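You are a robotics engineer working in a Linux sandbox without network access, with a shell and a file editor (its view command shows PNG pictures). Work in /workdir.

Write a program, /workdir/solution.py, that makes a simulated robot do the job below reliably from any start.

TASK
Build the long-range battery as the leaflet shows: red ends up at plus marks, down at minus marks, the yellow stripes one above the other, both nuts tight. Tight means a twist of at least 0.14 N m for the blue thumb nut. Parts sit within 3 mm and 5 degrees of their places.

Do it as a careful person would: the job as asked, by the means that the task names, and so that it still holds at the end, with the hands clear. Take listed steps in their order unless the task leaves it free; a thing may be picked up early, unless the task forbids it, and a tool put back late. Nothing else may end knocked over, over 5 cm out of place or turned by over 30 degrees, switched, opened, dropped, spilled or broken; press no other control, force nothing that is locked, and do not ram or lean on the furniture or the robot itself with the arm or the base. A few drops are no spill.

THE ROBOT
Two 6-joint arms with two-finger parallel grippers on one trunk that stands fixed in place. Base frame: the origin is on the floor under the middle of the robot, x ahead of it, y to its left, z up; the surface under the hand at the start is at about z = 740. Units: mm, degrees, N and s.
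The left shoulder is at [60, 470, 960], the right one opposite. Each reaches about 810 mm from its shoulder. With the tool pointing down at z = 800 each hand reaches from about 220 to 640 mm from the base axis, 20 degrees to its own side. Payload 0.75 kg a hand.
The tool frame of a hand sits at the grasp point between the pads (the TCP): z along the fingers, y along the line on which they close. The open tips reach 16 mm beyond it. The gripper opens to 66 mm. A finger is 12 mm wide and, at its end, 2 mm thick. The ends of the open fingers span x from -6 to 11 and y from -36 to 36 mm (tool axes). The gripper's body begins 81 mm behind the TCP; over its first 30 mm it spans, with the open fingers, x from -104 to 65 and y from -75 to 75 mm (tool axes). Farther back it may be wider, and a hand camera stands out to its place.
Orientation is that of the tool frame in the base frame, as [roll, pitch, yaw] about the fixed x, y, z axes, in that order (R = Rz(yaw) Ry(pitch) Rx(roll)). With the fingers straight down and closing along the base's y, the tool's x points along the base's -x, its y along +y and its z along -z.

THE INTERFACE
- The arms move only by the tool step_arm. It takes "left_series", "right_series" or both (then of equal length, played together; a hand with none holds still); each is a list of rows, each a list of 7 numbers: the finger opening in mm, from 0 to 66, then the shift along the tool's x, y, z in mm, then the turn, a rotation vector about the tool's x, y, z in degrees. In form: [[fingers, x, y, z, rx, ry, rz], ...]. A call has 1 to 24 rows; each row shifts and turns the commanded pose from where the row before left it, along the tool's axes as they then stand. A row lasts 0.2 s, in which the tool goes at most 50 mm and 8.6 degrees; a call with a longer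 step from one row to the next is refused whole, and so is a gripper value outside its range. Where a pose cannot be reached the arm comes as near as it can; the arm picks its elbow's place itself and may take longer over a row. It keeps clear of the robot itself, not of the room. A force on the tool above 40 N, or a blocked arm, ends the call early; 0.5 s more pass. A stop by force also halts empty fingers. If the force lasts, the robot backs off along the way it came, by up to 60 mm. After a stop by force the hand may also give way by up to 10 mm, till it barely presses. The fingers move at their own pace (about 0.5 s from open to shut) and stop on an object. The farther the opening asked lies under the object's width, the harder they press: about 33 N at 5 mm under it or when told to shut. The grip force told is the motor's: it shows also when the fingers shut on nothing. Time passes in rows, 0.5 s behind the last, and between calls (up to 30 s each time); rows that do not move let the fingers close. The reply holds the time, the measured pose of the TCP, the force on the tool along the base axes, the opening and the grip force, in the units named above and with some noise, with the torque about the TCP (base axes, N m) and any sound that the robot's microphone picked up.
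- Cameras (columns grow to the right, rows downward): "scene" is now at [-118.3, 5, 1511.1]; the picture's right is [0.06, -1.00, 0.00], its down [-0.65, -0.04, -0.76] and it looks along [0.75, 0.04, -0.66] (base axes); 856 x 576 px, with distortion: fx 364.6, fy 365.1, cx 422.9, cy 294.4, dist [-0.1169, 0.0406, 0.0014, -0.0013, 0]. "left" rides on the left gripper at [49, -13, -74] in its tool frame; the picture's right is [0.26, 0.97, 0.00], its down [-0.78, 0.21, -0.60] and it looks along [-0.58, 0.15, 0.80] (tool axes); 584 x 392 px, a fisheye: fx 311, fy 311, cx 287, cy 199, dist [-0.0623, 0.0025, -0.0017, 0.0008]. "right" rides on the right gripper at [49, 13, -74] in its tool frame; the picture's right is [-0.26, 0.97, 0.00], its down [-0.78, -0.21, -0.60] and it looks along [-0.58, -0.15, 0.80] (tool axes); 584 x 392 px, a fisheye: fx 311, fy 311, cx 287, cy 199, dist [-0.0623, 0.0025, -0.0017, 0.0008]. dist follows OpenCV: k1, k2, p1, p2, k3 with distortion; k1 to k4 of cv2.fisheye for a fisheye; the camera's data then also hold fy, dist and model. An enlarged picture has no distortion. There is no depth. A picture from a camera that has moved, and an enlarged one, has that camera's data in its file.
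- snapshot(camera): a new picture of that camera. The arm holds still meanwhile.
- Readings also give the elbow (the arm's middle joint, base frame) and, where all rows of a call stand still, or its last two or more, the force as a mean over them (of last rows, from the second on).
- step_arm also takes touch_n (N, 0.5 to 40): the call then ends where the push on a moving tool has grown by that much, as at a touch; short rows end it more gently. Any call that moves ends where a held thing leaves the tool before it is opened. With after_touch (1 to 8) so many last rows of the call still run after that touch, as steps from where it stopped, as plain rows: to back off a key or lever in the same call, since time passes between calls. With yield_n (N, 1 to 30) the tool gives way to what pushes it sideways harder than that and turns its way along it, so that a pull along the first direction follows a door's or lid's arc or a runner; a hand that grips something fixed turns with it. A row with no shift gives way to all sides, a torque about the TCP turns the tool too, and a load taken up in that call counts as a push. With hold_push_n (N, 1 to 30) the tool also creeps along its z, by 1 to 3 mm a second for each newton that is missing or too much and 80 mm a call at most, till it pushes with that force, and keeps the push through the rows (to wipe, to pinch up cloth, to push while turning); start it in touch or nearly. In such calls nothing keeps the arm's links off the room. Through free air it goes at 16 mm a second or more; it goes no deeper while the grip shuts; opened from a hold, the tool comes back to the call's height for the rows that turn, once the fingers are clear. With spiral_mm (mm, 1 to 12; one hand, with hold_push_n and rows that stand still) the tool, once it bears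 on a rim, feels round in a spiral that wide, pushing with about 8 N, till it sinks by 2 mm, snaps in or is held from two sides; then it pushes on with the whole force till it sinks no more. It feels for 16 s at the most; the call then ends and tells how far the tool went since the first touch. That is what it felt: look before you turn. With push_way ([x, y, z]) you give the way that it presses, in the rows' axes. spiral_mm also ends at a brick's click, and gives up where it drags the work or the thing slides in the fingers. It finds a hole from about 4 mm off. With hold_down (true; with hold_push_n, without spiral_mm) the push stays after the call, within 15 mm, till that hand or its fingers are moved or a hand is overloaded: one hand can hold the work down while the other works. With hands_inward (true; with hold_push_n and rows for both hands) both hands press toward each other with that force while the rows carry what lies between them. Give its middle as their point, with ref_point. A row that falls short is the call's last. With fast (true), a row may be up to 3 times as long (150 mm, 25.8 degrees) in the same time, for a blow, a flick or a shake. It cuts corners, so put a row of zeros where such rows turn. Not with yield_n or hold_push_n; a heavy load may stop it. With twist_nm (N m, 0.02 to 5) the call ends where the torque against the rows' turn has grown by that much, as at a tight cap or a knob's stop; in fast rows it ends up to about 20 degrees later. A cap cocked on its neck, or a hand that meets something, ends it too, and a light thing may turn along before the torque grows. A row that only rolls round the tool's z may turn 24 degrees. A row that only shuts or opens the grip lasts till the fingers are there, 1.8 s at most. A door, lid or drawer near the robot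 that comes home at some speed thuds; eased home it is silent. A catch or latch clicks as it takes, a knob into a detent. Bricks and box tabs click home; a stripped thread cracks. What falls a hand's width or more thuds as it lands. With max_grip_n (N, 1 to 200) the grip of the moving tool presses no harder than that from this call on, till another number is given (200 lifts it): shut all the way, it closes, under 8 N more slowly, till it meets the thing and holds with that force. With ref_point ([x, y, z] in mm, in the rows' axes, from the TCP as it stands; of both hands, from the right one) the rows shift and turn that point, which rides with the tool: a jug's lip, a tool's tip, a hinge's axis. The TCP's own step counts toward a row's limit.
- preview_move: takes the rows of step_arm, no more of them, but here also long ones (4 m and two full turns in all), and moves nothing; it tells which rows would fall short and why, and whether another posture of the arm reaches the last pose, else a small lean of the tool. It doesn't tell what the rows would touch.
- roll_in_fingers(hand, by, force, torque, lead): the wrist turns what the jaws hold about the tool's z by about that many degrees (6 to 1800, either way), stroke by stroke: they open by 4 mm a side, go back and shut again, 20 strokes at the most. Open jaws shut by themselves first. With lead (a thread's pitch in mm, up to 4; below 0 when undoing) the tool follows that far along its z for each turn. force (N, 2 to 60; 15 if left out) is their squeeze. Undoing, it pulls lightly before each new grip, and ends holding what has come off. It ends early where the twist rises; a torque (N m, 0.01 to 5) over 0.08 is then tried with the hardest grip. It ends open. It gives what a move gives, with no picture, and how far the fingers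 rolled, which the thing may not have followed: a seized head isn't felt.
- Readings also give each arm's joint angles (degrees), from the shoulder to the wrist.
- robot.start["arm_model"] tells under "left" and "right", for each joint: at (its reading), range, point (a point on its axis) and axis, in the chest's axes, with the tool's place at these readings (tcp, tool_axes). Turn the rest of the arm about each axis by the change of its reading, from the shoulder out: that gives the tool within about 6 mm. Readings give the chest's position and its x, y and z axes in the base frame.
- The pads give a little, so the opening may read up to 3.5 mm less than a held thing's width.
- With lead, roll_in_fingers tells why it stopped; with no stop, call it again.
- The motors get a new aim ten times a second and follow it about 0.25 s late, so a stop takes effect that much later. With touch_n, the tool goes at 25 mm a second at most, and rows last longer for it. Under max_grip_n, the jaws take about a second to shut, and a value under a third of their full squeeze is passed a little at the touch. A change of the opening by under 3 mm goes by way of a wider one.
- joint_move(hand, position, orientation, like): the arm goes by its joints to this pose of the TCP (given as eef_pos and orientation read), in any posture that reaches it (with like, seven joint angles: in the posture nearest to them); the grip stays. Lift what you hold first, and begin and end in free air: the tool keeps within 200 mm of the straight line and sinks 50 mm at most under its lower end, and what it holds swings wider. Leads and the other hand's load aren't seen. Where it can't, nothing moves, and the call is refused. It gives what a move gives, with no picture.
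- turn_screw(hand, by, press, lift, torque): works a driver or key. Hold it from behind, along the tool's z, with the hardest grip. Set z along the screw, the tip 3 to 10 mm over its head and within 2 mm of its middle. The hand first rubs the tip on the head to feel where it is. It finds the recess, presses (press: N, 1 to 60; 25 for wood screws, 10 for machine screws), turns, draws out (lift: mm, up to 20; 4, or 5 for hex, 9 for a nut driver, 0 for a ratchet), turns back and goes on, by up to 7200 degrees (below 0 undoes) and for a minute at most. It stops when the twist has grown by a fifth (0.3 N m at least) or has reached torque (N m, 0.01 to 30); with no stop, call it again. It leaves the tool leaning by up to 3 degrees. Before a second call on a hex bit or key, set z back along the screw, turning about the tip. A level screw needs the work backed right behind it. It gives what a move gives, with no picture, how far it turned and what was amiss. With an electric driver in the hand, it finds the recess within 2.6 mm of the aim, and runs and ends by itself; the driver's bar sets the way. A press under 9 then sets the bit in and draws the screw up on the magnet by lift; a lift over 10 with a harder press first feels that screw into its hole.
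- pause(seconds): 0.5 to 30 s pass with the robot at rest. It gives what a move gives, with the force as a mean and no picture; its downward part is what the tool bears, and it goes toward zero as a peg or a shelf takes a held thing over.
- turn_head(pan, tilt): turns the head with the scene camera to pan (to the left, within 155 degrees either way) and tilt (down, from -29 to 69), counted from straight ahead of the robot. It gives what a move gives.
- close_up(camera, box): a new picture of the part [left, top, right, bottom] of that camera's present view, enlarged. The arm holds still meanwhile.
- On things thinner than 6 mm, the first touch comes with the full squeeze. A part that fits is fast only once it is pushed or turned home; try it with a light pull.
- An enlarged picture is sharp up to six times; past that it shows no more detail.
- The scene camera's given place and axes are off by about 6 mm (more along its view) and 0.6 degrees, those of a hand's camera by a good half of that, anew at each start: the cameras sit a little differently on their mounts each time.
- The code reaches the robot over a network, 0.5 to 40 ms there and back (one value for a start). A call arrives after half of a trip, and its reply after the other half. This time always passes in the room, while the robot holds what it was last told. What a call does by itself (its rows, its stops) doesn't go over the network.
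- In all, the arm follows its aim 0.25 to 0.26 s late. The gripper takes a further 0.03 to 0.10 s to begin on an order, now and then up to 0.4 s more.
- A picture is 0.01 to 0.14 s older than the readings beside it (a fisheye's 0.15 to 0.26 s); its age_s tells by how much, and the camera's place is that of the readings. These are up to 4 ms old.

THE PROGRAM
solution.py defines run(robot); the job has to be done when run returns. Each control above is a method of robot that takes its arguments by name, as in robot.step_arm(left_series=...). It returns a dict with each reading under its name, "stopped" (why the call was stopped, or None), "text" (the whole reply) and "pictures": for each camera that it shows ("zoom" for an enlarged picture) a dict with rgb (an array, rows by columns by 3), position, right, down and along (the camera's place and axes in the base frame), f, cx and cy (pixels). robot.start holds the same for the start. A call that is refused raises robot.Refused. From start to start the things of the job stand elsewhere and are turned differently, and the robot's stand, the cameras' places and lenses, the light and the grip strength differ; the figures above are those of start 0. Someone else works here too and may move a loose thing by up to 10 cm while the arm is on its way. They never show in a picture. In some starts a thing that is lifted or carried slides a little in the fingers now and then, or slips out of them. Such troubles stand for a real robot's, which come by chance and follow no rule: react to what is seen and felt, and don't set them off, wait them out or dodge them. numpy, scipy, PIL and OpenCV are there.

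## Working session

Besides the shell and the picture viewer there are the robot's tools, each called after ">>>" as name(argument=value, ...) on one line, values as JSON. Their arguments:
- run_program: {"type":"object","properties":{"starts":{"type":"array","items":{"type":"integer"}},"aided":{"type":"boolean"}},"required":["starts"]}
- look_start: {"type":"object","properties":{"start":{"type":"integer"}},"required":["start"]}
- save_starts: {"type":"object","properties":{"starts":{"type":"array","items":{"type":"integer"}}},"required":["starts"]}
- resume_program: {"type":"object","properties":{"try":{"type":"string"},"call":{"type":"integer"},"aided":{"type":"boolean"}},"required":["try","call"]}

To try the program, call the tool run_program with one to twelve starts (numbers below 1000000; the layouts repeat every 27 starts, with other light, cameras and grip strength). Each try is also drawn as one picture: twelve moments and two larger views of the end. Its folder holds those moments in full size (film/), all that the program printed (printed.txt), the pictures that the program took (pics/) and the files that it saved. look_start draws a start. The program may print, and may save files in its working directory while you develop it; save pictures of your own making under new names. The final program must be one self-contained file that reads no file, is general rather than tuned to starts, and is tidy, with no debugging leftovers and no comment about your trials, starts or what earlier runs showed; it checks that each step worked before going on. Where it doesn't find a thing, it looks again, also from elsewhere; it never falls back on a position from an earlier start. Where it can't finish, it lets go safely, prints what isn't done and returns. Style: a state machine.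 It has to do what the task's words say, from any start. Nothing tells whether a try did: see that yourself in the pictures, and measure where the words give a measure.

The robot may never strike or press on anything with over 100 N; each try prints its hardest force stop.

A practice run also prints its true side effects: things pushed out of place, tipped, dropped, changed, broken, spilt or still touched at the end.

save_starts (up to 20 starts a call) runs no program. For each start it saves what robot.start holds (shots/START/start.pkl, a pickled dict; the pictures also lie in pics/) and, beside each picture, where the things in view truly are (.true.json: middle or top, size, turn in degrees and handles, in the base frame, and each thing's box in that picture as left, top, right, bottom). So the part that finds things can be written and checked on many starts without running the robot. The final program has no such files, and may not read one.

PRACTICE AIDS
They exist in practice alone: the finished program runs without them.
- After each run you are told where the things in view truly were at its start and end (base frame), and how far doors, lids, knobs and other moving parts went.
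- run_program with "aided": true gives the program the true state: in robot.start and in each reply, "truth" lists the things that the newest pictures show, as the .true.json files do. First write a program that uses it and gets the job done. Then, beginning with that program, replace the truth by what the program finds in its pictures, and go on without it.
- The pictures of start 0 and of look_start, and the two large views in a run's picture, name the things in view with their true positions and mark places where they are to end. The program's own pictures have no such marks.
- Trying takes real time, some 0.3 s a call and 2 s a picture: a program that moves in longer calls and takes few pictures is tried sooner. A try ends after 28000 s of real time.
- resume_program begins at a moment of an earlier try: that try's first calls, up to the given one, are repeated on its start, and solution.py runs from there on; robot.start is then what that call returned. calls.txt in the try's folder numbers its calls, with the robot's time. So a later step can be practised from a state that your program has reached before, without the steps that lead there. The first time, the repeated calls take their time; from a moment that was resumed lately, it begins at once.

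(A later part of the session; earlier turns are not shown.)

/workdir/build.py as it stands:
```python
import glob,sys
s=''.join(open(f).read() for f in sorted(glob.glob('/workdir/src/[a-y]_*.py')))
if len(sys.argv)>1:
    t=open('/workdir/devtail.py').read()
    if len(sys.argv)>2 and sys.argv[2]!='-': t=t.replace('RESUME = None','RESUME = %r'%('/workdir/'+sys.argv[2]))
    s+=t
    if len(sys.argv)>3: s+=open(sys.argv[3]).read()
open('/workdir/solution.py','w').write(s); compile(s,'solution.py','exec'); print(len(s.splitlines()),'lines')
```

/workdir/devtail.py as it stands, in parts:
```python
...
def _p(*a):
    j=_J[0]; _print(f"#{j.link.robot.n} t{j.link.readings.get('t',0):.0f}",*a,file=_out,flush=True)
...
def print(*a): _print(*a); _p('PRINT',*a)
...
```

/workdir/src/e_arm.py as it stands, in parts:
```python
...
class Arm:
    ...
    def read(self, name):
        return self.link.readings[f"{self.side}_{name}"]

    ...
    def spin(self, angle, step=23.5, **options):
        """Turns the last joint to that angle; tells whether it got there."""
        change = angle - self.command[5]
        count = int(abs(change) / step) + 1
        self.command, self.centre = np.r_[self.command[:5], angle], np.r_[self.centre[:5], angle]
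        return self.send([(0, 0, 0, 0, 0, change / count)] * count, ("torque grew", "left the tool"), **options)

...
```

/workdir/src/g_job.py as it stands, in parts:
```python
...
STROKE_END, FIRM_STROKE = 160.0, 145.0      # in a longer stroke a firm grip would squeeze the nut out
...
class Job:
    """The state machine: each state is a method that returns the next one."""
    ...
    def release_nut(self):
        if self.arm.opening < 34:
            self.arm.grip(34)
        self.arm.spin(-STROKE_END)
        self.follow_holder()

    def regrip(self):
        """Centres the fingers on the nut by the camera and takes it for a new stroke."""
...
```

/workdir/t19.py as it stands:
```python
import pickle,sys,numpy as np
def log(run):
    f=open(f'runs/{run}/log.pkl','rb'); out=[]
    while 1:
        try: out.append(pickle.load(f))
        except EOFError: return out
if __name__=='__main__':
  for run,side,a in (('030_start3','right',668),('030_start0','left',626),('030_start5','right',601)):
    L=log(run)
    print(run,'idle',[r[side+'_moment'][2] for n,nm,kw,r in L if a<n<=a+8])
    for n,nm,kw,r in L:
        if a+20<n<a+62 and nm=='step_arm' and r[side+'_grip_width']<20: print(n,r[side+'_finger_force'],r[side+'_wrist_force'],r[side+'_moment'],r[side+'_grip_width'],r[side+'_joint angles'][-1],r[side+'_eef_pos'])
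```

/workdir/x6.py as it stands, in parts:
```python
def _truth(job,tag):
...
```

```bash
cd /workdir; grep -v "see \|  grip\| spin " runs/041_start4/dev.txt | cut -c1-190 | head -120
```

```text
#5 t956    miss [ 0.3 -0.5 -3.2] trim [0.13, -0.2, 0.1] holder [337.6  22.5] -122.5
#7 t958 !! step_arm stopped in row 19 (left hand): the torque grew by the amount asked; the commanded pose is  
#8 t965 [{'name': 'blue thumb nut', 'centre': [358.0, 57.0, 827.0], 'size': [19.0, 19.0, 14.0], 'yaw': -90.0, 'tilt': 0, 'foot_top_z': [820.0, 834.0]}, {'name': 'blue thumb nut', 'centre': [
#8 t965 LEVEL 0.04 free False j6 -22 err 0.00 Mz -0.12 g 17.8 20.6 H [326.0, 18.0] -120.0 lid t 0 rel [30.0, 82.0] [827.0, 827.0]
#13 t970    miss [-9.6  4.4  7.4] trim [0.13, -0.2, 0.1] holder [335.4  25.9] -119.7
#18 t975    miss [ 0.2 -1.2  4.6] trim [0.11, -0.34, 1.27] holder [335.4  25.8] -119.7
#23 t980    miss [ 0.1 -0.7  4.9] trim [0.18, 0.11, 1.02] holder [335.4  25.7] -119.7
#28 t984    miss [ 0.  -0.3  5.2] trim [0.22, 0.56, 0.8] holder [335.4  25.8] -119.7
#33 t989    miss [ 0.2 -0.   4.7] trim [0.23, 1.02, 0.6] holder [335.2  25.7] -119.7
#33 t989 PRINT _tighten: the fingers do not settle round the nut
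#33 t989 STATE recover left
#34 t992 STATE survey left
#40 t1002   holder [334.7  26.4] -120 [('rack', 380, 208), ('rack', 458, -58)]
#40 t1002 STATE choose left
#40 t1002 STATE reach_nut left
#50 t1018    miss [-1.8 -0.5 -1.5] trim [0.0, 0.0, 0.0] holder [335.2  25.9] -119.7
#55 t1023    miss [-0.8 -0.5 -2.5] trim [0.08, -0.23, 0.25] holder [335.4  26. ] -119.7
#57 t1026 !! step_arm stopped in row 3 (left hand): the torque grew by the amount asked; the commanded pose is n 
#58 t1027 LEVEL 0.04 free False j6 -151 err 0.00 Mz -0.16 g 17.5 20.8 H [326.0, 19.0] -120.0 lid t 0 rel [21.0, 83.0] [827.0, 827.0]
#63 t1031    miss [-2.7  0.7  4.7] trim [0.08, -0.23, 0.25] holder [334.5  26.9] -118.9
#68 t1035    miss [-2.5  0.5  4.6] trim [0.11, -0.02, 0.45] holder [334.9  27.1] -118.9
#73 t1040    miss [-0.5 -0.4  3.8] trim [0.14, 0.19, 0.62] holder [334.6  26.9] -118.9
#78 t1045    miss [-1.3  0.2  3.9] trim [0.18, 0.49, 0.53] holder [334.7  26.9] -118.9
#83 t1050    miss [-1.  -0.6  3.9] trim [0.2, 0.74, 0.56] holder [334.5  26.9] -118.9
#83 t1050 PRINT _tighten: the fingers do not settle round the nut
#83 t1050 STATE recover left
#84 t1053 STATE survey left
#90 t1062   holder [334.   27.5] -119 [('rack', 380, 208), ('rack', 458, -58)]
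#90 t1062 STATE choose left
#90 t1062 STATE reach_nut left
#100 t1078    miss [-0.1 -1.4 -3.5] trim [0.0, 0.0, 0.0] holder [334.8  27.2] -118.9
#102 t1080 !! step_arm stopped in row 5 (left hand): the torque grew by the amount asked; the commanded pose is n 
#103 t1083 LEVEL 0.04 free False j6 -128 err 0.00 Mz -0.12 g 17.8 21.1 H [325.0, 19.0] -119.0 lid t 0 rel [3.0, 83.0] [827.0, 827.0]
#108 t1087    miss [-1.4  0.5  2.9] trim [0.0, 0.0, 0.0] holder [334.3  26.8] -118.8
#113 t1092    miss [-2.4  1.   4.6] trim [0.0, 0.15, 0.09] holder [333.9  26.7] -118.9
#118 t1097    miss [-3.   0.2  5.1] trim [0.01, 0.36, 0.27] holder [334.2  26.8] -118.8
#123 t1101    miss [-3.2 -0.   5.1] trim [0.08, 0.6, 0.47] holder [334.1  27. ] -118.8
#128 t1106    miss [-1.  -0.5  4.1] trim [0.16, 0.83, 0.67] holder [334.2  26.9] -118.8
#128 t1106 PRINT _tighten: the fingers do not settle round the nut
#128 t1106 STATE recover left
#129 t1109 STATE survey left
#135 t1118   holder [333.6  27.4] -119 [('rack', 380, 208), ('rack', 458, -58)]
#135 t1118 STATE choose left
#135 t1118 STATE reach_nut left
#145 t1134    miss [-2.2 -1.8 -4.3] trim [0.0, 0.0, 0.0] holder [334.4  26.7] -118.9
#150 t1139    miss [ 0.1 -2.1 -4. ] trim [0.17, -0.46, 0.32] holder [334.   26.9] -118.9
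#155 t1144    miss [-0.5 -0.9 -2.4] trim [0.3, -0.74, 0.34] holder [334.   27.1] -118.9
#157 t1146 !! step_arm stopped in row 3 (left hand): the torque grew by the amount asked; the commanded pose is n 
#158 t1147 LEVEL 0.04 free False j6 -155 err 0.00 Mz -0.15 g 17.5 21.2 H [325.0, 19.0] -119.0 lid t 0 rel [6.0, 83.0] [827.0, 827.0]
#163 t1151    miss [-3.1  1.2  8.1] trim [0.3, -0.74, 0.34] holder [334.4  27.2] -118.9
#168 t1156    miss [-3.3 -0.2  8.7] trim [0.31, -0.28, 0.49] holder [334.3  27.4] -118.8
#173 t1161    miss [-3.4 -0.1  8.6] trim [0.4, 0.25, 0.59] holder [334.4  27.1] -118.8
#178 t1165    miss [-2.5  0.3  5.3] trim [0.5, 0.77, 0.7] holder [334.4  27.4] -118.9
#183 t1170    miss [ 0.6 -0.4  1. ] trim [0.55, 1.06, 0.82] holder [334.4  27.4] -118.9
#185 t1173 !! step_arm stopped in row 3 (left hand): the torque grew by the amount asked; the commanded pose is n 
#186 t1174 LEVEL 0.06 free False j6 -154 err 0.00 Mz -0.12 g 17.5 21.0 H [325.0, 20.0] -119.0 lid t 0 rel [7.0, 83.0] [827.0, 827.0]
#191 t1178    miss [1.  0.7 0.7] trim [0.55, 1.06, 0.82] holder [334.2  27.3] -118.8
#193 t1180 !! step_arm stopped in row 3 (left hand): the torque grew by the amount asked; the commanded pose is n 
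#194 t1181 LEVEL 0.08 free False j6 -143 err 0.00 Mz -0.18 g 17.5 21.1 H [325.0, 20.0] -119.0 lid t 0 rel [2.0, 84.0] [827.0, 827.0]
#199 t1185    miss [1.5 1.  0.3] trim [0.55, 1.06, 0.82] holder [334.4  27.5] -118.9
#201 t1188 !! step_arm stopped in row 3 (left hand): the torque grew by the amount asked; the commanded pose is n 
#202 t1189 LEVEL 0.1 free False j6 -145 err 0.00 Mz -0.19 g 17.5 21.2 H [325.0, 20.0] -119.0 lid t 0 rel [1.0, 84.0] [827.0, 827.0]
#207 t1193    miss [ 1.2  0.9 -0.2] trim [0.55, 1.06, 0.82] holder [334.2  27.7] -119.1
#209 t1196 !! step_arm stopped in row 10 (left hand): the torque grew by the amount asked; the commanded pose is  
#210 t1199 LEVEL 0.12 free False j6 -97 err 0.00 Mz -0.19 g 17.5 21.0 H [325.0, 21.0] -118.0 lid t 0 rel [-4.0, 84.0] [827.0, 827.0]
#215 t1204    miss [ 2.1  3.9 -0.4] trim [0.55, 1.06, 0.82] holder [333.8  28.6] -118.5
#220 t1208    miss [-0.5  2.  -0.5] trim [0.25, 1.05, 0.79] holder [333.7  28.5] -118.5
#225 t1213    miss [ 1.2  0.2 -2.7] trim [0.14, 0.91, 0.98] holder [333.9  28.6] -118.4
#227 t1215 !! step_arm stopped in row 8 (left hand): the torque grew by the amount asked; the commanded pose is n 
#228 t1218 LEVEL 0.14 free False j6 -119 err 0.00 Mz -0.15 g 17.8 20.7 H [324.0, 21.0] -118.0 lid t 0 rel [-7.0, 84.0] [827.0, 827.0]
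#233 t1222    miss [ 1.3  0.2 -3. ] trim [0.14, 0.91, 0.98] holder [333.7  28.9] -118.2
#236 t1232 LEVEL 0.16 free True j6 -17 err 1.51 Mz 0.23 g 17.8 20.7 H [323.0, 23.0] -117.0 lid t 0 rel [-12.0, 84.0] [827.0, 827.0]
#241 t1237    miss [-1.6 -0.5 -2.9] trim [0.14, 0.91, 0.98] holder [332.5  30.8] -116.9
#244 t1247 LEVEL 0.16 free True j6 -16 err 1.42 Mz 0.22 g 17.8 21.3 H [324.0, 23.0] -118.0 lid t 0 rel [-15.0, 84.0] [827.0, 827.0]
#249 t1253    miss [ 1.6 -3.1 -5.2] trim [0.14, 0.91, 0.98] holder [333.1  31.6] -117.7
#254 t1258    miss [ 2.5 -3.3 -4.3] trim [0.29, 0.66, 0.8] holder [333.1  31.4] -117.7
#259 t1262    miss [-0.5 -1.3 -1.5] trim [0.43, 0.54, 0.48] holder [333.1  31.6] -117.8
#261 t1265 !! step_arm stopped in row 8 (left hand): the torque grew by the amount asked; the commanded pose is n 
#262 t1269 LEVEL 0.16 free False j6 -104 err 0.00 Mz -0.14 g 17.8 21.2 H [324.0, 22.0] -119.0 lid t 0 rel [-16.0, 85.0] [827.0, 827.0]
#267 t1273    miss [ 2.5  2.1 -0.7] trim [0.43, 0.54, 0.48] holder [332.8  31.3] -118.1
#272 t1278    miss [1.3 1.1 0.5] trim [0.23, 0.58, 0.31] holder [332.8  31.5] -118.1
#274 t1280 !! step_arm stopped in row 12 (left hand): the held thing left the tool; the commanded pose is now the 
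#275 t1285 LEVEL 0.18 free False j6 -77 err 0.00 Mz -0.07 g 0.0 16.5 H [315.0, 22.0] -115.0 lid t 0 rel [-17.0, 85.0] [827.0, 827.0]
#281 t1291    miss [16.4 17.2  1.7] trim [0.23, 0.58, 0.31] holder [329.1  22.5] -120.9
```

```bash
cd /workdir; ls runs/037_start4 | grep -v "^o[0-9]\|^s[0-9]"; sed -n 326,479p runs/037_start4/dev.txt | grep -v "see " | cut -c1-120 | awk '/twist/{printf "%s ", $4; next}{print ""; print}' | grep -v '^$'
```

```text
calls.txt
dev.txt
film
film.png
log.pkl
pics
printed.txt
solution.py
#660 t952 STATE tighten left
0.04 0.07 0.05 0.05 0.06 0.02 0.03 0.05 
#672 t962    miss [-0.1 -0.5 -2.6] trim [0.13, -0.2, 0.1] holder [337.5  22.4] -122.5
#673 t964   grip 17.8 at [370.7  61.5 838.9]
0.1 0.13 0.16 
#687 t978    miss [-0.2 -0.4 -3.5] trim [0.13, -0.2, 0.1] holder [335.7  26.8] -119.7
#692 t982    miss [ 1.5 -0.9 -0.8] trim [0.16, -0.5, 0.23] holder [335.9  26.6] -119.7
#693 t984   grip 17.8 at [366.5  69.  840.9]
0.14 
#701 t991    miss [ 2.3  2.3 -0.2] trim [0.16, -0.5, 0.23] holder [335.4  26.5] -119.6
#706 t995    miss [1.  0.8 1.3] trim [-0.05, -0.43, 0.08] holder [335.1  26.4] -119.6
#707 t997   grip 17.8 at [366.5  69.3 843.2]
0.25 
#715 t1004    miss [1.6 1.5 2.7] trim [-0.05, -0.43, 0.08] holder [335.3  26.4] -120.0
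#720 t1008    miss [-0.5  0.6  3.6] trim [-0.18, -0.14, -0.13] holder [335.2  26.5] -120.0
#725 t1013    miss [-1.4 -0.1  3.6] trim [-0.21, 0.11, -0.16] holder [335.2  26.6] -120.0
#730 t1017    miss [-0.8 -0.1  3.3] trim [-0.17, 0.33, -0.12] holder [335.1  26.6] -120.0
#735 t1022    miss [-1.3 -0.7  2.2] trim [-0.14, 0.56, -0.14] holder [335.3  26.4] -120.0
#736 t1024   grip 17.8 at [367.2  66.4 843.3]
0.2 0.23 0.25 
#745 t1031 PRINT nut tightened with up to 0.20 N m
#749 t1036    miss [-2.3  0.6  0.4] trim [-0.14, 0.56, -0.14] holder [334.8  27. ] -120.1
#750 t1038 STATE reach_nut left
#760 t1063 STATE tighten right
0.04 0.05 0.05 0.07 0.0 0.07 0.01 0.06 
#772 t1072    miss [ 1.  -1.7 -2.4] trim [0.0, 0.0, 0.0] holder [334.7  27.9] -120.0
#777 t1076    miss [-0.1 -1.8 -1.2] trim [0.08, -0.1, -0.12] holder [334.6  27.7] -120.0
#778 t1078   grip 17.8 at [316.3 -20.9 841. ]
0.14 0.12 0.21 
#792 t1091    miss [ 0.2  0.7 -3.4] trim [0.08, -0.1, -0.12] holder [335.5  24.6] -124.4
#793 t1094   grip 17.8 at [313.  -22.9 838.3]
0.14 0.16 0.17 
#807 t1106    miss [ 0.1  0.6 -4. ] trim [0.08, -0.1, -0.12] holder [337.3  19.2] -130.9
#812 t1111    miss [-0.2  1.1 -1.2] trim [0.04, -0.46, 0.03] holder [337.4  19.3] -130.9
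#813 t1113   grip 17.5 at [310.1 -25.1 840.4]
0.16 0.18 0.17 
#827 t1126    miss [-1.2  1.5 -0.6] trim [0.04, -0.46, 0.03] holder [342.9   8.9] -143.2
#832 t1130    miss [ 0.2  1.  -0.6] trim [-0.03, -0.63, 0.26] holder [342.9   9. ] -143.2
#833 t1132   grip 17.8 at [306.3 -30.4 841.2]
0.17 0.17 0.18 
#842 t1140 PRINT nut tightened with up to 0.17 N m
#846 t1144    miss [-4.1  1.7  0.8] trim [-0.03, -0.63, 0.26] holder [344.6  -0.4] -151.4
#847 t1147 STATE reach_nut right
#857 t1172 STATE tighten left
0.06 0.04 0.05 0.04 0.1 0.07 0.06 0.07 
#869 t1181    miss [ 0.9  1.2 -3.3] trim [0.0, 0.0, 0.0] holder [344.8  -1.3] -151.8
#870 t1183   grip 17.8 at [391.6  17.1 838.3]
0.17 0.13 0.1 
#884 t1196    miss [ 1.6 -1.1 -5.3] trim [0.0, 0.0, 0.0] holder [344.6   1.6] -150.1
#889 t1201    miss [-1.5 -0.4 -2.6] trim [0.02, -0.27, -0.11] holder [344.5   1.7] -150.1
#890 t1203   grip 17.8 at [390.9  20.3 839.3]
0.22 
#900 t1212    miss [ 0.2  2.7 -0.6] trim [0.02, -0.27, -0.11] holder [339.9   4.4] -157.0
#905 t1216    miss [-0.2  1.1  0.2] trim [-0.14, -0.4, 0.07] holder [339.9   4.4] -157.0
#906 t1218   grip 17.8 at [388.2  17.4 842. ]
0.19 0.14 
#912 t1223 PRINT nut tightened with up to 0.16 N m
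#916 t1227    miss [-3.4  1.3  1. ] trim [-0.14, -0.4, 0.07] holder [339.6   6.8] -155.9
#917 t1230 STATE survey left
#922 t1238   holder [338.6   7. ] -156 [('rack', 380, 208), ('rack', 458, -58)]
#922 t1238 STATE choose left
#922 t1238 STATE inspect left
#928 t1252 PRINT the battery is built
```

```bash
cd /workdir; python3 - <<'EOF'
from t19 import log
L=log('041_start4')
for n,nm,kw,r in L:
    if r.get('stopped') and n in (7,57,227,261): print(n,r['text'][:1500]); print()
EOF
```

```text
7 t: 965.3
left_eef_pos: [363.7, 59.8, 838.4]
left_orientation: [177.6, -1.8, 147.5]
left_wrist_force: [0.1, -0.2, -0.2]
left_moment: [-0.04, 0.12, -0.12]
left_grip_width: 17.8
left_finger_force: 20.6
left_joint angles: [54.1, 40.6, 0.0, 71.0, -1.6, 70.9, 22.1]
left_elbow: [201.0, 275.0, 1148.9]
right_eef_pos: [294.7, -500.7, 992.1]
right_orientation: [174.2, 0.4, 168.4]
right_wrist_force: [0.2, -0.2, -0.3]
right_moment: [0.03, -0.05, -0.01]
right_grip_width: 29.8
right_finger_force: 0.1
right_joint angles: [-12.4, -22.0, 0.0, 125.4, 6.0, 76.4, -2.2]
right_elbow: [4.0, -457.9, 1260.0]
left joints allow a turn about the tool's z of: [190.0, -150.0]
chest position: [-0.1, 0.1, 959.8]
chest axes: [[1.0, 0.0, 0.0], [0.0, 1.0, 0.0], [0.0, 0.0, 1.0]]
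head pan, tilt: [6.1, 52.0]
stopped in row 19 (left hand): the torque grew by the amount asked; the commanded pose is now the measured one

57 t: 1026.6
left_eef_pos: [361.2, 63.3, 839.0]
left_orientation: [-179.8, 2.7, -83.8]
left_wrist_force: [3.3, -3.4, 4.0]
left_moment: [0.12, 0.08, -0.16]
left_grip_width: 17.5
left_finger_force: 20.8
left_joint angles: [54.1, 39.5, 0.0, 73.1, -1.6, 69.6, 150.8]
left_elbow: [199.1, 278.2, 1153.9]
right_eef_pos: [294.7, -500.7, 992.1]
right_orientation: [174.2, 0.4, 168.4]
right_wrist_force: [0.8, 0.3, 0.1]
right_moment: [0.01, -0.01, 0.0]
right_grip_width: 29.8
right_finger_force: 0.1
right_joint angles: [-12.4, -22.0, 0.0, 125.4, 6.0, 76.4, -2.2]
right_elbow: [4.0, -457.9, 1260.0]
left joints allow a turn about the tool's z of: [320.0, -20.0]
chest position: [-0.2, 0.1, 959.8]
chest axes: [[1.0, 0.0, 0.0001], [0.0, 1.0, 0.0], [-0.0001, 0.0, 1.0]]
head pan, tilt: [6.1, 52.0]
stopped in row 3 (left hand): the torque grew by the amount asked; the commanded pose is now the measured one

227 t: 1218.2
left_eef_pos: [362.1, 70.7, 838.4]
left_orientation: [178.7, 2.5, -115.4]
left_wrist_force: [2.5, -3.9, 3.9]
left_moment: [0.11, 0.08, -0.15]
left_grip_width: 17.8
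left_finger_force: 20.7
left_joint angles: [53.5, 38.6, 0.0, 74.9, -1.7, 68.8, 118.8]
left_elbow: [199.1, 281.9, 1157.1]
right_eef_pos: [294.7, -500.7, 992.2]
right_orientation: [174.2, 0.4, 168.4]
right_wrist_force: [0.6, -0.1, -0.8]
right_moment: [0.02, -0.01, -0.02]
right_grip_width: 29.8
right_finger_force: 0.0
right_joint angles: [-12.4, -22.0, 0.0, 125.4, 6.0, 76.4, -2.2]
right_elbow: [4.0, -457.9, 1260.0]
left joints allow a turn about the tool's z of: [290.0, -50.0]
chest position: [-0.2, 0.1, 959.8]
chest axes: [[1.0, 0.0, 0.0001], [0.0, 1.0, 0.0], [-0.0001, 0.0, 1.0]]
head pan, tilt: [6.1, 52.0]
stopped in row 8 (left hand): the torque grew by the amount asked; the commanded pose is now the measured one

261 t: 1268.6
left_eef_pos: [365.1, 72.3, 840.2]
left_orientation: [179.0, 2.0, -129.8]
left_wrist_force: [3.7, -4.0, 2.6]
left_moment: [0.03, 0.1, -0.14]
left_grip_width: 17.8
left_finger_force: 21.2
left_joint angles: [53.2, 37.9, 0.0, 75.7, -1.8, 67.8, 104.0]
left_elbow: [199.0, 285.0, 1159.9]
right_eef_pos: [294.7, -500.7, 992.2]
right_orientation: [174.2, 0.4, 168.4]
right_wrist_force: [-0.2, -0.2, 0.1]
right_moment: [0.03, -0.03, 0.03]
right_grip_width: 29.8
right_finger_force: 0.0
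right_joint angles: [-12.4, -22.0, 0.0, 125.4, 6.0, 76.4, -2.2]
right_elbow: [4.0, -457.9, 1260.0]
left joints allow a turn about the tool's z of: [280.0, -70.0]
chest position: [-0.1, 0.1, 959.8]
chest axes: [[1.0, 0.0, 0.0], [0.0, 1.0, 0.0], [0.0, 0.0, 1.0]]
head pan, tilt: [6.1, 52.0]
stopped in row 8 (left hand): the torque grew by the amount asked; the commanded pose is now the measured one
```

```bash
cd /workdir; python3 - <<'EOF'
s=open('x6.py').read().split('def _tighten')[0]
open('xt.py','w').write(s)
open('x7.py','w').write(s+'''
def _regrip(s):
    for _ in range(3):
        try: return s.regrip()
        except Trouble as t: _p('trouble',t)
def _tighten(s):
    arm=s.arm
    for name,step,fast,count in (('slow',8,0,3),('brisk',23.5,0,4),('fast',25,1,2),('fast48',48,1,3),('fast70',70,1,3)):
        for k in range(count):
            _regrip(s)
            try: arm.spin(140-STROKE_END,step,**({'fast':True} if fast else {}))
            except Trouble as t: _p('trouble',t); arm.command=arm.joints; break
            _truth(s,f'KIND {name}')
    s.release_nut()
    return None
Job.tighten=_tighten
''')
EOF
python3 build.py dev runs/037_start4/s0660_tighten.pkl x7.py
```

```text
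1831 lines
```

>>> resume_program(try="037_start4", call=660, aided=true)

```text
start 4: the program ran to its end; ended at 3250 s after 2004 calls; force stops 0; side effects: none; picture: runs/042_start4/film.png
truly, at the start (base frame, mm): cell holder middle [580.0, 89.0, 784.0], turned -74.0 degrees; teal cell middle [377.0, -204.0, 775.0], turned 84.0 degrees; teal cell middle [432.0, -103.0, 780.0], turned -115.0 degrees; teal cell middle [471.0, 124.0, 775.0], turned -74.0 degrees; teal cell middle [468.0, -27.0, 780.0], turned -115.0 degrees; teal cell middle [452.0, 546.0, 775.0], turned -166.0 degrees; teal cell middle [349.0, 163.0, 780.0], turned -121.0 degrees; contact lid middle [568.0, 357.0, 751.0], turned -129.0 degrees; blue thumb nut middle [619.0, -108.0, 747.0], turned 96.0 degrees; blue thumb nut middle [357.0, -285.0, 747.0], turned 106.0 degrees; cell rack middle [450.0, -65.0, 750.0], turned -115.0 degrees; cell rack middle [371.0, 199.0, 750.0], turned -121.0 degrees
truly, at the end (base frame, mm): cell holder middle [238.0, 110.0, 784.0], turned 65.0 degrees; teal cell middle [229.0, 142.0, 779.0], turned -91.0 degrees; teal cell middle [219.0, 119.0, 779.0], turned 98.0 degrees; teal cell middle [208.0, 96.0, 779.0], turned 66.0 degrees; contact lid middle [238.0, 110.0, 825.0], turned 65.0 degrees; blue thumb nut middle [210.0, 69.0, 827.0], turned -154.0 degrees; blue thumb nut middle [250.0, 158.0, 827.0], turned 161.0 degrees; flight stack plate middle [403.0, -698.0, 751.0], turned -87.0 degrees; cell rack middle [371.0, 199.0, 750.0], turned -121.0 degrees; blue motor arm middle [405.0, -781.0, 760.0], turned 4.0 degrees; red motor arm middle [400.0, -853.0, 760.0], turned 2.0 degrees
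_tighten: the holder is not where it was
_tighten: the holder is not where it was
_tighten: the holder is not where it was
_tighten: the holder is not where it was
_tighten: the holder is not where it was
_tighten: the holder is not where it was
_tighten: the holder is not where it was
_tighten: the holder is not where it was
survey: the holder is not to be seen
survey: the holder is not to be seen
survey: the holder is not to be seen
survey: the holder is not to be seen
not done: tightening the nuts
```

```bash
cd /workdir; grep -v "see \|  grip\| spin " runs/042_start4/dev.txt | cut -c1-170 | head -90
```

```text
#5 t956    miss [ 0.3 -0.6 -3.2] trim [0.13, -0.2, 0.1] holder [337.3  22.2] -122.5
#8 t962 [{'name': 'blue thumb nut', 'centre': [358.0, 56.0, 827.0], 'size': [19.0, 19.0, 14.0], 'yaw': -90.0, 'tilt': 0, 'foot_top_z': [820.0, 834.0]}, {'name': 'blue thu
#8 t962 KIND slow j6 -21 err 1.41 Mz 0.21 g 17.8 20.8 H [326.0, 18.0] -120.0 lid t 0 rel [30.0, 82.0] [827.0, 827.0]
#13 t967    miss [-5.2  2.4 -2.4] trim [0.13, -0.2, 0.1] holder [334.8  26.2] -119.3
#18 t972    miss [ 4.7 -2.3 -1. ] trim [0.12, -0.83, 0.97] holder [335.   26.5] -119.2
#23 t977    miss [1.3 0.  1.5] trim [0.14, -0.53, 0.31] holder [335.   26.4] -119.2
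#25 t979 !! step_arm stopped in row 17 (left hand): the held thing left the tool; the commanded pose is now the 
#26 t983 KIND slow j6 -42 err 0.00 Mz -0.05 g 0.0 16.1 H [317.0, 25.0] -111.0 lid t 0 rel [0.0, 83.0] [827.0, 827.0]
#33 t990    miss [-10.9  21.5   9.5] trim [0.14, -0.53, 0.31] holder [321.5  27.6] -109.1
#38 t996    miss [ 3.6 -7.6  5.5] trim [-0.87, -1.07, 2.48] holder [321.6  28.5] -108.1
#43 t1000    miss [ 2.6 -5.4  5.9] trim [-0.49, -0.14, 1.5] holder [321.4  28.5] -108.3
#48 t1005    miss [ 0.4 -3.4  6. ] trim [-0.23, 0.72, 0.72] holder [321.6  28.1] -108.1
#53 t1010    miss [-1.5 -2.1  2.5] trim [-0.02, 1.37, 0.29] holder [321.7  28. ] -108.4
#56 t1016 KIND slow j6 -21 err 0.68 Mz 0.17 g 17.8 21.1 H [311.0, 22.0] -108.0 lid t 0 rel [-8.0, 82.0] [827.0, 827.0]
#61 t1021    miss [-1.9  0.2  2.1] trim [-0.02, 1.37, 0.29] holder [320.2  29.4] -108.0
#66 t1026    miss [ 1.9 -1.4 -1.9] trim [0.02, 1.43, 0.45] holder [320.8  29.8] -108.1
#71 t1030    miss [ 0.2  0.  -0.6] trim [0.05, 1.42, 0.23] holder [320.5  29.8] -108.0
#73 t1033 !! step_arm stopped in row 6 (left hand): the held thing left the tool; the commanded pose is now the  
#74 t1035 KIND brisk j6 -35 err 0.00 Mz -0.06 g 0.0 16.7 H [301.0, 29.0] -100.0 lid t 0 rel [-10.0, 83.0] [827.0, 827.0]
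#81 t1042    miss [15.9 25.1 -0.5] trim [0.05, 1.42, 0.23] holder [310.3  15.1] -104.4
#88 t1049 trouble the holder is not where it was
#94 t1055 trouble the holder is not where it was
#100 t1061 trouble the holder is not where it was
#102 t1064 KIND brisk j6 -21 err 1.24 Mz 0.1 g 34.1 0.3 H [276.0, -12.0] -89.0 lid t 0 rel [-9.0, 83.0] [827.0, 827.0]
#108 t1070 trouble the holder is not where it was
#114 t1076 trouble the holder is not where it was
#120 t1082 trouble the holder is not where it was
#122 t1085 KIND brisk j6 -21 err 1.17 Mz 0.03 g 34.1 0.0 H [275.0, -19.0] -89.0 lid t 0 rel [-9.0, 83.0] [827.0, 827.0]
#128 t1091 trouble the holder is not where it was
#134 t1097 trouble the holder is not where it was
#140 t1103 trouble the holder is not where it was
#142 t1106 KIND brisk j6 -21 err 1.25 Mz 0.05 g 33.8 0.1 H [275.0, -18.0] -88.0 lid t 0 rel [-9.0, 83.0] [827.0, 827.0]
#148 t1112 trouble the holder is not where it was
#154 t1118 trouble the holder is not where it was
#160 t1124 trouble the holder is not where it was
#162 t1127 KIND fast j6 -21 err 1.38 Mz 0.12 g 34.3 0.4 H [276.0, -15.0] -85.0 lid t 0 rel [-9.0, 83.0] [827.0, 827.0]
#168 t1133 trouble the holder is not where it was
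#174 t1139 trouble the holder is not where it was
#180 t1146 trouble the holder is not where it was
#182 t1149 KIND fast j6 -21 err 1.39 Mz 0.15 g 34.1 0.0 H [276.0, -18.0] -85.0 lid t 0 rel [-10.0, 83.0] [827.0, 827.0]
#188 t1155 trouble the holder is not where it was
#194 t1161 trouble the holder is not where it was
#200 t1168 trouble the holder is not where it was
#200 t1168 trouble step_arm was refused: row 1 steps farther than a row can; nothing moved
#206 t1174 trouble the holder is not where it was
#212 t1180 trouble the holder is not where it was
#218 t1187 trouble the holder is not where it was
#218 t1187 trouble step_arm was refused: row 1 steps farther than a row can; nothing moved
#223 t1192 PRINT _tighten: the holder is not where it was
#223 t1192 STATE recover left
#224 t1196 STATE survey left
#230 t1206   holder [284.5 -11.4] -85 [('rack', 380, 208), ('rack', 458, -58)]
#230 t1206 STATE choose left
#230 t1206 STATE reach_nut left
#240 t1230    miss [ 0.  -1.4 -1.8] trim [0.0, 0.0, 0.0] holder [285.4 -11.7] -85.4
#243 t1237 KIND slow j6 -21 err 0.66 Mz 0.28 g 17.8 21.1 H [240.0, 2.0] -126.0 lid t 0 rel [-16.0, 82.0] [827.0, 827.0]
#250 t1244 trouble the holder is not where it was
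#256 t1250 trouble the holder is not where it was
#262 t1256 trouble the holder is not where it was
#264 t1262 KIND slow j6 -21 err 0.64 Mz 0.1 g 33.6 0.1 H [240.0, 2.0] -126.0 lid t 0 rel [-16.0, 83.0] [827.0, 827.0]
#270 t1268 trouble the holder is not where it was
#276 t1274 trouble the holder is not where it was
#282 t1280 trouble the holder is not where it was
#284 t1286 KIND slow j6 -20 err 0.25 Mz 0.1 g 33.6 0.0 H [240.0, 2.0] -126.0 lid t 0 rel [-16.0, 83.0] [827.0, 827.0]
#290 t1292 trouble the holder is not where it was
#296 t1298 trouble the holder is not where it was
#302 t1304 trouble the holder is not where it was
#304 t1308 KIND brisk j6 -20 err 0.36 Mz 0.06 g 33.6 0.2 H [240.0, 2.0] -126.0 lid t 0 rel [-16.0, 83.0] [827.0, 827.0]
#310 t1314 trouble the holder is not where it was
#316 t1320 trouble the holder is not where it was
#322 t1326 trouble the holder is not where it was
#324 t1330 KIND brisk j6 -21 err 0.63 Mz 0.07 g 33.6 0.1 H [240.0, 2.0] -126.0 lid t 0 rel [-16.0, 83.0] [827.0, 827.0]
#330 t1335 trouble the holder is not where it was
#336 t1342 trouble the holder is not where it was
#342 t1348 trouble the holder is not where it was
#344 t1351 KIND brisk j6 -20 err -0.02 Mz 0.05 g 33.6 0.1 H [240.0, 2.0] -126.0 lid t 0 rel [-16.0, 83.0] [827.0, 827.0]
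#350 t1357 trouble the holder is not where it was
#356 t1363 trouble the holder is not where it was
#362 t1369 trouble the holder is not where it was
#364 t1373 KIND brisk j6 -20 err 0.47 Mz 0.04 g 33.6 0.1 H [240.0, 2.0] -126.0 lid t 0 rel [-16.0, 83.0] [827.0, 827.0]
#370 t1378 trouble the holder is not where it was
#376 t1385 trouble the holder is not where it was
#382 t1391 trouble the holder is not where it was
#384 t1394 KIND fast j6 -20 err 0.39 Mz 0.13 g 33.6 0.1 H [240.0, 2.0] -126.0 lid t 0 rel [-16.0, 83.0] [827.0, 827.0]
#390 t1400 trouble the holder is not where it was
#396 t1406 trouble the holder is not where it was
#402 t1412 trouble the holder is not where it was
#404 t1416 KIND fast j6 -20 err 0.29 Mz 0.06 g 33.6 0.0 H [240.0, 2.0] -126.0 lid t 0 rel [-16.0, 83.0] [827.0, 827.0]
#410 t1421 trouble the holder is not where it was
#416 t1428 trouble the holder is not where it was
```

```bash
cd /workdir; python3 t24.py; for r in 037_start1 037_start3 039_start2 040_start9 040_start10; do echo == $r; grep -n "STATE tighten" runs/$r/dev.txt | head -1 | cut -d: -f1 | (read n; tail -n +$n runs/$r/dev.txt | grep -v "see \|grip\|STATE [rsci]" | awk '/twist/{printf "%s ", $4; next}/miss/{printf "[%s] ", $NF; next}{print ""; print}' | grep -v '^$' | cut -c1-420); done
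```

```text
weak 134 [('037_start1', 25), ('037_start1', 26), ('037_start1', 27), ('037_start3', 25), ('037_start3', 26), ('037_start4', 20), ('037_start4', 21), ('037_start4', 22), ('040_start10', 23), ('040_start8', 25), ('040_start8', 26), ('040_start8', 27)]
-180 -150 n 12 Mz 0.180 g min 0.0 nut moved 2.3 max 8.6 dyaw -1.7
-150 -120 n 8 Mz 0.205 g min 17.4 nut moved 1.5 max 3.5 dyaw -1.8
-120 -90 n 10 Mz 0.184 g min 17.5 nut moved 2.4 max 4.8 dyaw -4.4
-90 -60 n 6 Mz 0.193 g min 17.5 nut moved 1.1 max 3.3 dyaw -1.6
-60 -30 n 17 Mz 0.188 g min 17.5 nut moved 1.6 max 5.7 dyaw -1.3
-30 0 n 15 Mz 0.190 g min 17.4 nut moved 1.5 max 2.7 dyaw 0.5
0 30 n 3 Mz 0.143 g min 17.5 nut moved 3.4 max 4.1 dyaw 1.3
30 60 n 12 Mz 0.174 g min 17.3 nut moved 1.3 max 3.1 dyaw 0.3
60 90 n 16 Mz 0.178 g min 16.3 nut moved 5.1 max 11.3 dyaw -2.4
90 120 n 11 Mz 0.173 g min 16.8 nut moved 5.2 max 11.0 dyaw -2.6
120 150 n 15 Mz 0.166 g min 16.2 nut moved 3.0 max 5.3 dyaw -1.5
150 180 n 9 Mz 0.201 g min 17.3 nut moved 2.6 max 5.4 dyaw -1.5
strong 97 [('039_start2', 32), ('039_start2', 33), ('040_start10', 32), ('040_start10', 33), ('040_start10', 34), ('040_start9', 32), ('040_start9', 33), ('040_start9', 34)]
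-180 -150 n 10 Mz 0.217 g min 17.3 nut moved 0.7 max 1.2 dyaw -1.3
-150 -120 n 6 Mz 0.232 g min 17.4 nut moved 0.8 max 1.6 dyaw -0.7
-120 -90 n 8 Mz 0.194 g min 17.2 nut moved 0.8 max 2.1 dyaw -0.2
-90 -60 n 10 Mz 0.201 g min 17.4 nut moved 0.9 max 2.0 dyaw -0.9
-60 -30 n 11 Mz 0.185 g min 17.2 nut moved 1.0 max 2.4 dyaw -1.4
-30 0 n 14 Mz 0.211 g min 17.2 nut moved 0.7 max 1.8 dyaw 0.2
0 30 n 8 Mz 0.210 g min 17.3 nut moved 0.5 max 0.7 dyaw -0.1
30 60 n 10 Mz 0.191 g min 17.2 nut moved 0.7 max 1.8 dyaw -0.7
60 90 n 4 Mz 0.188 g min 17.6 nut moved 0.6 max 0.9 dyaw -0.2
90 120 n 7 Mz 0.179 g min 17.2 nut moved 1.2 max 2.6 dyaw -0.3
120 150 n 5 Mz 0.188 g min 17.2 nut moved 1.1 max 1.6 dyaw -0.5
150 180 n 4 Mz 0.175 g min 17.3 nut moved 1.0 max 2.2 dyaw -0.3
== 037_start1
#622 t929 STATE tighten left
0.08 0.06 0.05 0.05 0.1 0.07 0.04 0.03 [-109.5] [-109.5] 0.11 0.09 0.19 [-114.9] [-114.8] 0.25 0.22 0.17 [-121.1] [-121.2] 0.16 0.18 0.05 
#690 t989 !! step_arm stopped in row 1 (left hand): the held thing left the tool; the commanded pose is now the  
#690 t991 PRINT tighten: stopped in row 1 (left hand): the held thing left the tool; the commanded pose is now the measured one
#696 t999   holder [313.1 156.5] -139 [('rack', 363, -53), ('rack', 496, 184)]
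#702 t1011 STATE tighten left
0.06 0.07 0.1 0.08 0.05 0.08 0.05 0.08 [-139.4] 0.23 0.2 0.23 
#724 t1029 PRINT nut tightened with up to 0.16 N m
[-155.0] 
#734 t1042 STATE tighten left
0.06 0.07 0.11 0.05 0.07 0.1 0.07 0.09 [-155.0] [-155.0] 0.09 0.17 0.17 [-153.1] [-153.1] 0.25 0.19 0.25 [-152.8] 0.27 0.23 0.22 [-152.4] 0.18 [-157.0] [-157.0] 0.18 0.14 0.18 
#823 t1123 PRINT nut tightened with up to 0.19 N m
[-157.9] 
#833 t1136 STATE tighten left
0.05 0.04 0.09 0.08 0.08 0.08 0.06 0.07 [-158.0] 0.19 0.2 0.22 [-163.9] 0.23 0.19 0.01 
#870 t1169 PRINT nut tightened with up to 0.16 N m
[-162.8] 
#880 t1184   holder [310.3 156.6] -163 [('rack', 363, -53), ('rack', 496, 184)]
#886 t1196 PRINT the battery is built
== 037_start3
#533 t801 STATE tighten left
0.03 0.11 0.07 0.08 0.07 0.04 0.04 0.07 [-88.5] [-88.4] 0.08 0.11 [-85.8] [-85.8] [-85.7] 0.1 0.19 0.14 [-86.5] 0.12 0.19 0.21 [-85.2] 0.22 0.24 0.22 [-88.6] 0.2 0.19 0.25 [-88.3] 0.27 0.24 
#633 t897 PRINT nut tightened with up to 0.21 N m
[-87.9] 
#648 t927 STATE tighten right
0.0 0.03 0.08 0.12 0.07 0.11 0.07 0.1 [-88.4] [-88.4] 0.18 0.18 0.23 [-94.4] [-94.4] [-94.4] 0.23 [-96.1] 0.21 0.15 [-102.5] 0.15 0.18 0.27 [-114.1] [-114.1] 0.19 0.27 0.22 
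#741 t1013 PRINT nut tightened with up to 0.20 N m
[-121.2] 
#756 t1044 STATE tighten left
0.08 0.07 0.07 0.02 0.05 0.06 0.04 0.12 [-121.6] 0.21 0.21 0.13 [-120.3] 0.19 0.17 0.27 
#793 t1078 PRINT nut tightened with up to 0.21 N m
[-126.1] 
#803 t1093   holder [287.7  24. ] -126 [('rack', 384, -94), ('rack', 520, 297)]
#809 t1105 PRINT the battery is built
== 039_start2
#550 t905 STATE tighten right
0.11 0.06 0.08 0.06 0.1 0.07 0.07 0.08 [63.1] 0.09 0.07 0.15 0.05 0.1 0.07 0.1 0.13 [63.7] [63.8] 0.08 0.15 0.1 0.15 0.18 0.14 0.14 0.22 0.21 0.28 0.26 0.24 [58.8] [58.8] 0.32 
#628 t973 PRINT nut tightened with up to 0.24 N m
[59.3] 
#639 t986 STATE tighten right
0.08 0.07 0.07 0.07 0.09 0.07 0.09 0.09 [59.2] 0.24 0.17 0.26 0.27 0.28 
#667 t1009 PRINT nut tightened with up to 0.20 N m
[54.8] 
#678 t1022 STATE tighten right
0.04 0.06 0.07 0.08 0.04 0.08 0.07 0.05 [54.9] [54.8] 0.21 0.28 0.21 0.27 
#708 t1047 PRINT nut tightened with up to 0.22 N m
[41.4] 
#720 t1067   holder [ 318.5 -112.4] 41 [('rack', 505, -179), ('rack', 478, 189)]
#727 t1079 PRINT the battery is built
== 040_start9
#558 t814 STATE tighten right
0.09 0.07 0.05 0.04 0.05 0.05 0.06 0.03 [91.6] [91.8] [91.6] 0.08 0.09 0.03 0.14 0.04 0.08 0.1 [92.8] 0.09 0.13 0.17 0.17 0.25 0.24 0.13 0.17 0.17 0.33 
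#622 t870 PRINT nut tightened with up to 0.28 N m
[86.3] 
#633 t885 STATE tighten right
0.08 0.05 0.02 0.06 0.11 0.02 0.09 0.03 [86.6] 0.17 0.12 0.16 0.16 0.17 0.14 0.21 0.14 0.2 0.22 0.19 0.16 [81.8] [81.7] 0.2 0.22 0.19 0.28 0.28 
#708 t954 PRINT nut tightened with up to 0.22 N m
[74.7] 
#724 t987 STATE tighten left
0.07 0.06 0.13 0.08 0.06 0.1 0.09 0.03 [74.6] 0.17 0.24 0.18 0.28 [74.7] [74.7] 0.18 0.25 0.23 0.19 0.14 0.22 0.15 0.31 0.18 0.24 0.26 0.29 
#796 t1053 PRINT nut tightened with up to 0.23 N m
[69.8] 
#807 t1069   holder [274.7  -8.6] 70 [('rack', 411, 156), ('rack', 383, -89)]
#814 t1084 PRINT the battery is built
== 040_start10
#574 t825 STATE tighten right
0.07 0.07 0.08 0.09 0.08 0.06 0.03 0.08 [-1.3] [-1.2] 0.11 0.1 0.14 0.12 0.13 0.13 0.14 0.14 0.13 0.13 0.15 0.18 [-5.7] [-5.2] [-5.1] [-5.1] [-5.1] 0.1 0.16 
#657 t899 !! step_arm stopped in row 1 (right hand): the held thing left the tool; the commanded pose is now the 
-0.04 [-6.6] [-6.6] [-6.6] [-6.6] [-6.6] 
#684 t925 PRINT tighten: the fingers do not settle round the nut
#692 t942   holder [320.8 -47.1] -7 [('rack', 536, 180), ('rack', 559, -77)]
#699 t960 STATE tighten right
0.08 0.09 0.02 0.03 0.01 0.04 0.03 0.05 [-6.5] [-6.6] 0.18 0.22 0.26 0.31 
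#729 t985 PRINT nut tightened with up to 0.27 N m
[-7.2] 
#740 t1000 STATE tighten right
0.1 0.07 0.05 0.11 0.08 0.05 0.04 0.09 [-7.4] [-7.3] 0.08 0.19 0.07 0.17 0.17 0.18 -0.02 [-7.8] [-7.8] 0.21 0.2 0.08 0.23 0.26 0.13 0.27 0.21 [-7.8] 0.29 0.3 
#820 t1072 PRINT nut tightened with up to 0.23 N m
[-8.0] 
#831 t1086 STATE tighten right
0.08 0.04 0.05 0.11 0.05 0.08 0.03 0.07 [-8.0] 0.3 0.36 
#850 t1102 PRINT nut tightened with up to 0.30 N m
[-16.6] 
#862 t1123   holder [318.4 -41.1] -16 [('rack', 559, -77), ('rack', 536, 180)]
#869 t1137 PRINT the battery is built
```

```bash
cd /workdir; for d in runs/0[23]*_start* runs/040*; do [ -f $d/dev.txt ] && awk -v d=$d '/STATE/{s=$4} /  move/{m=$4" "$5} /left the tool/&&/!!/{print d, $1, s, m}' $d/dev.txt; done | head -30; grep -n "left the tool" -B8 -A8 runs/040_start7/dev.txt | cut -c1-220 | head -40; cat t22.py
```

```text
runs/028_start6 #30 reach_nut 
runs/030_start0 #32 carry holder left
runs/030_start0 #293 fetch lid left
runs/032_start3 #165 reach_nut 
runs/034_start3 #44 tighten 
runs/037_start1 #690 tighten nut left
runs/040_start10 #657 tighten nut right
runs/040_start7 #179 carry red-up cell
runs/040_start8 #780 tighten nut right
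83-#165 t255   cal [-0.   0.3 -0.4  1.8 -0.9 -0.4  0.3 -7.6  0.3  0.  -0.1]
84-#168 t262 STATE choose right
85-#168 t262   move red-up cell right c6 [564.5 -33.3 740. ] [ 38.  67.  45.  20.  38. -36.] -> [351.1 -53.9 745. ] [  43.   61.   55.   33.   79. -119.] [  0. -22.]
86-#168 t262 STATE fetch right
87-#172 t269  see sight q0.90 n182 s30 [563.  -32.6 741.1] d [-1.5  0.7  1.1] [-0.1 -0.2 -0. ]
88-#175 t272  see sight q0.91 n329 s12 [562.3 -33.  740.8] d [-0.7 -0.5 -0.3] [ 0.1  0.4 -0. ]
89-#177 t275   grip 20.0 at [561.4 -34.4 810.7]
90-#178 t277 STATE carry right
91:#179 t277 !! step_arm stopped in row 5 (right hand): the held thing left the tool; the commanded pose is now the 
92:#179 t279 PRINT carry: stopped in row 5 (right hand): the held thing left the tool; the commanded pose is now the measured one
93-#179 t279 STATE recover right
94-#181 t281 STATE survey right
95-#187 t290   holder [329.8 -48.2] 75 [('rack', 394, 217), ('rack', 475, -105), ('lid', 514, 385), ('red-d', 388, 177), ('red-d', 487, -145), ('red-d', 463, -64), ('nut', 405, -282), ('nut', 592, -304), ('red-u', 540, -
96-#187 t290 STATE choose right
97-#187 t290 PRINT choose: there is no way to build the red-up cell in
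98-#187 t290 STATE recover right
99-#188 t293 STATE survey right
100-#190 t293   holder [329.8 -48.2] 75 [('rack', 394, 217), ('rack', 475, -105), ('lid', 514, 385), ('red-d', 388, 177), ('red-d', 487, -145), ('red-d', 463, -64), ('nut', 405, -282), ('nut', 592, -304), ('red-u', 540, 
from lib import *
import time
for f in sorted(glob.glob('runs/030_start[05]/s*_choose.pkl')):
    j=state(f); j.missed=[]; j.over_place=False
    if j.held is not None or j.screwing: continue
    t=time.time()
    try: r=j.choose()
    except Trouble as e: print(f,'T',e); continue
    m=j.move
    print(f,r.__name__,m and (m.kind.name,m.arm.side,round(m.cost,1),m.place is not None),round(time.time()-t,1))
```

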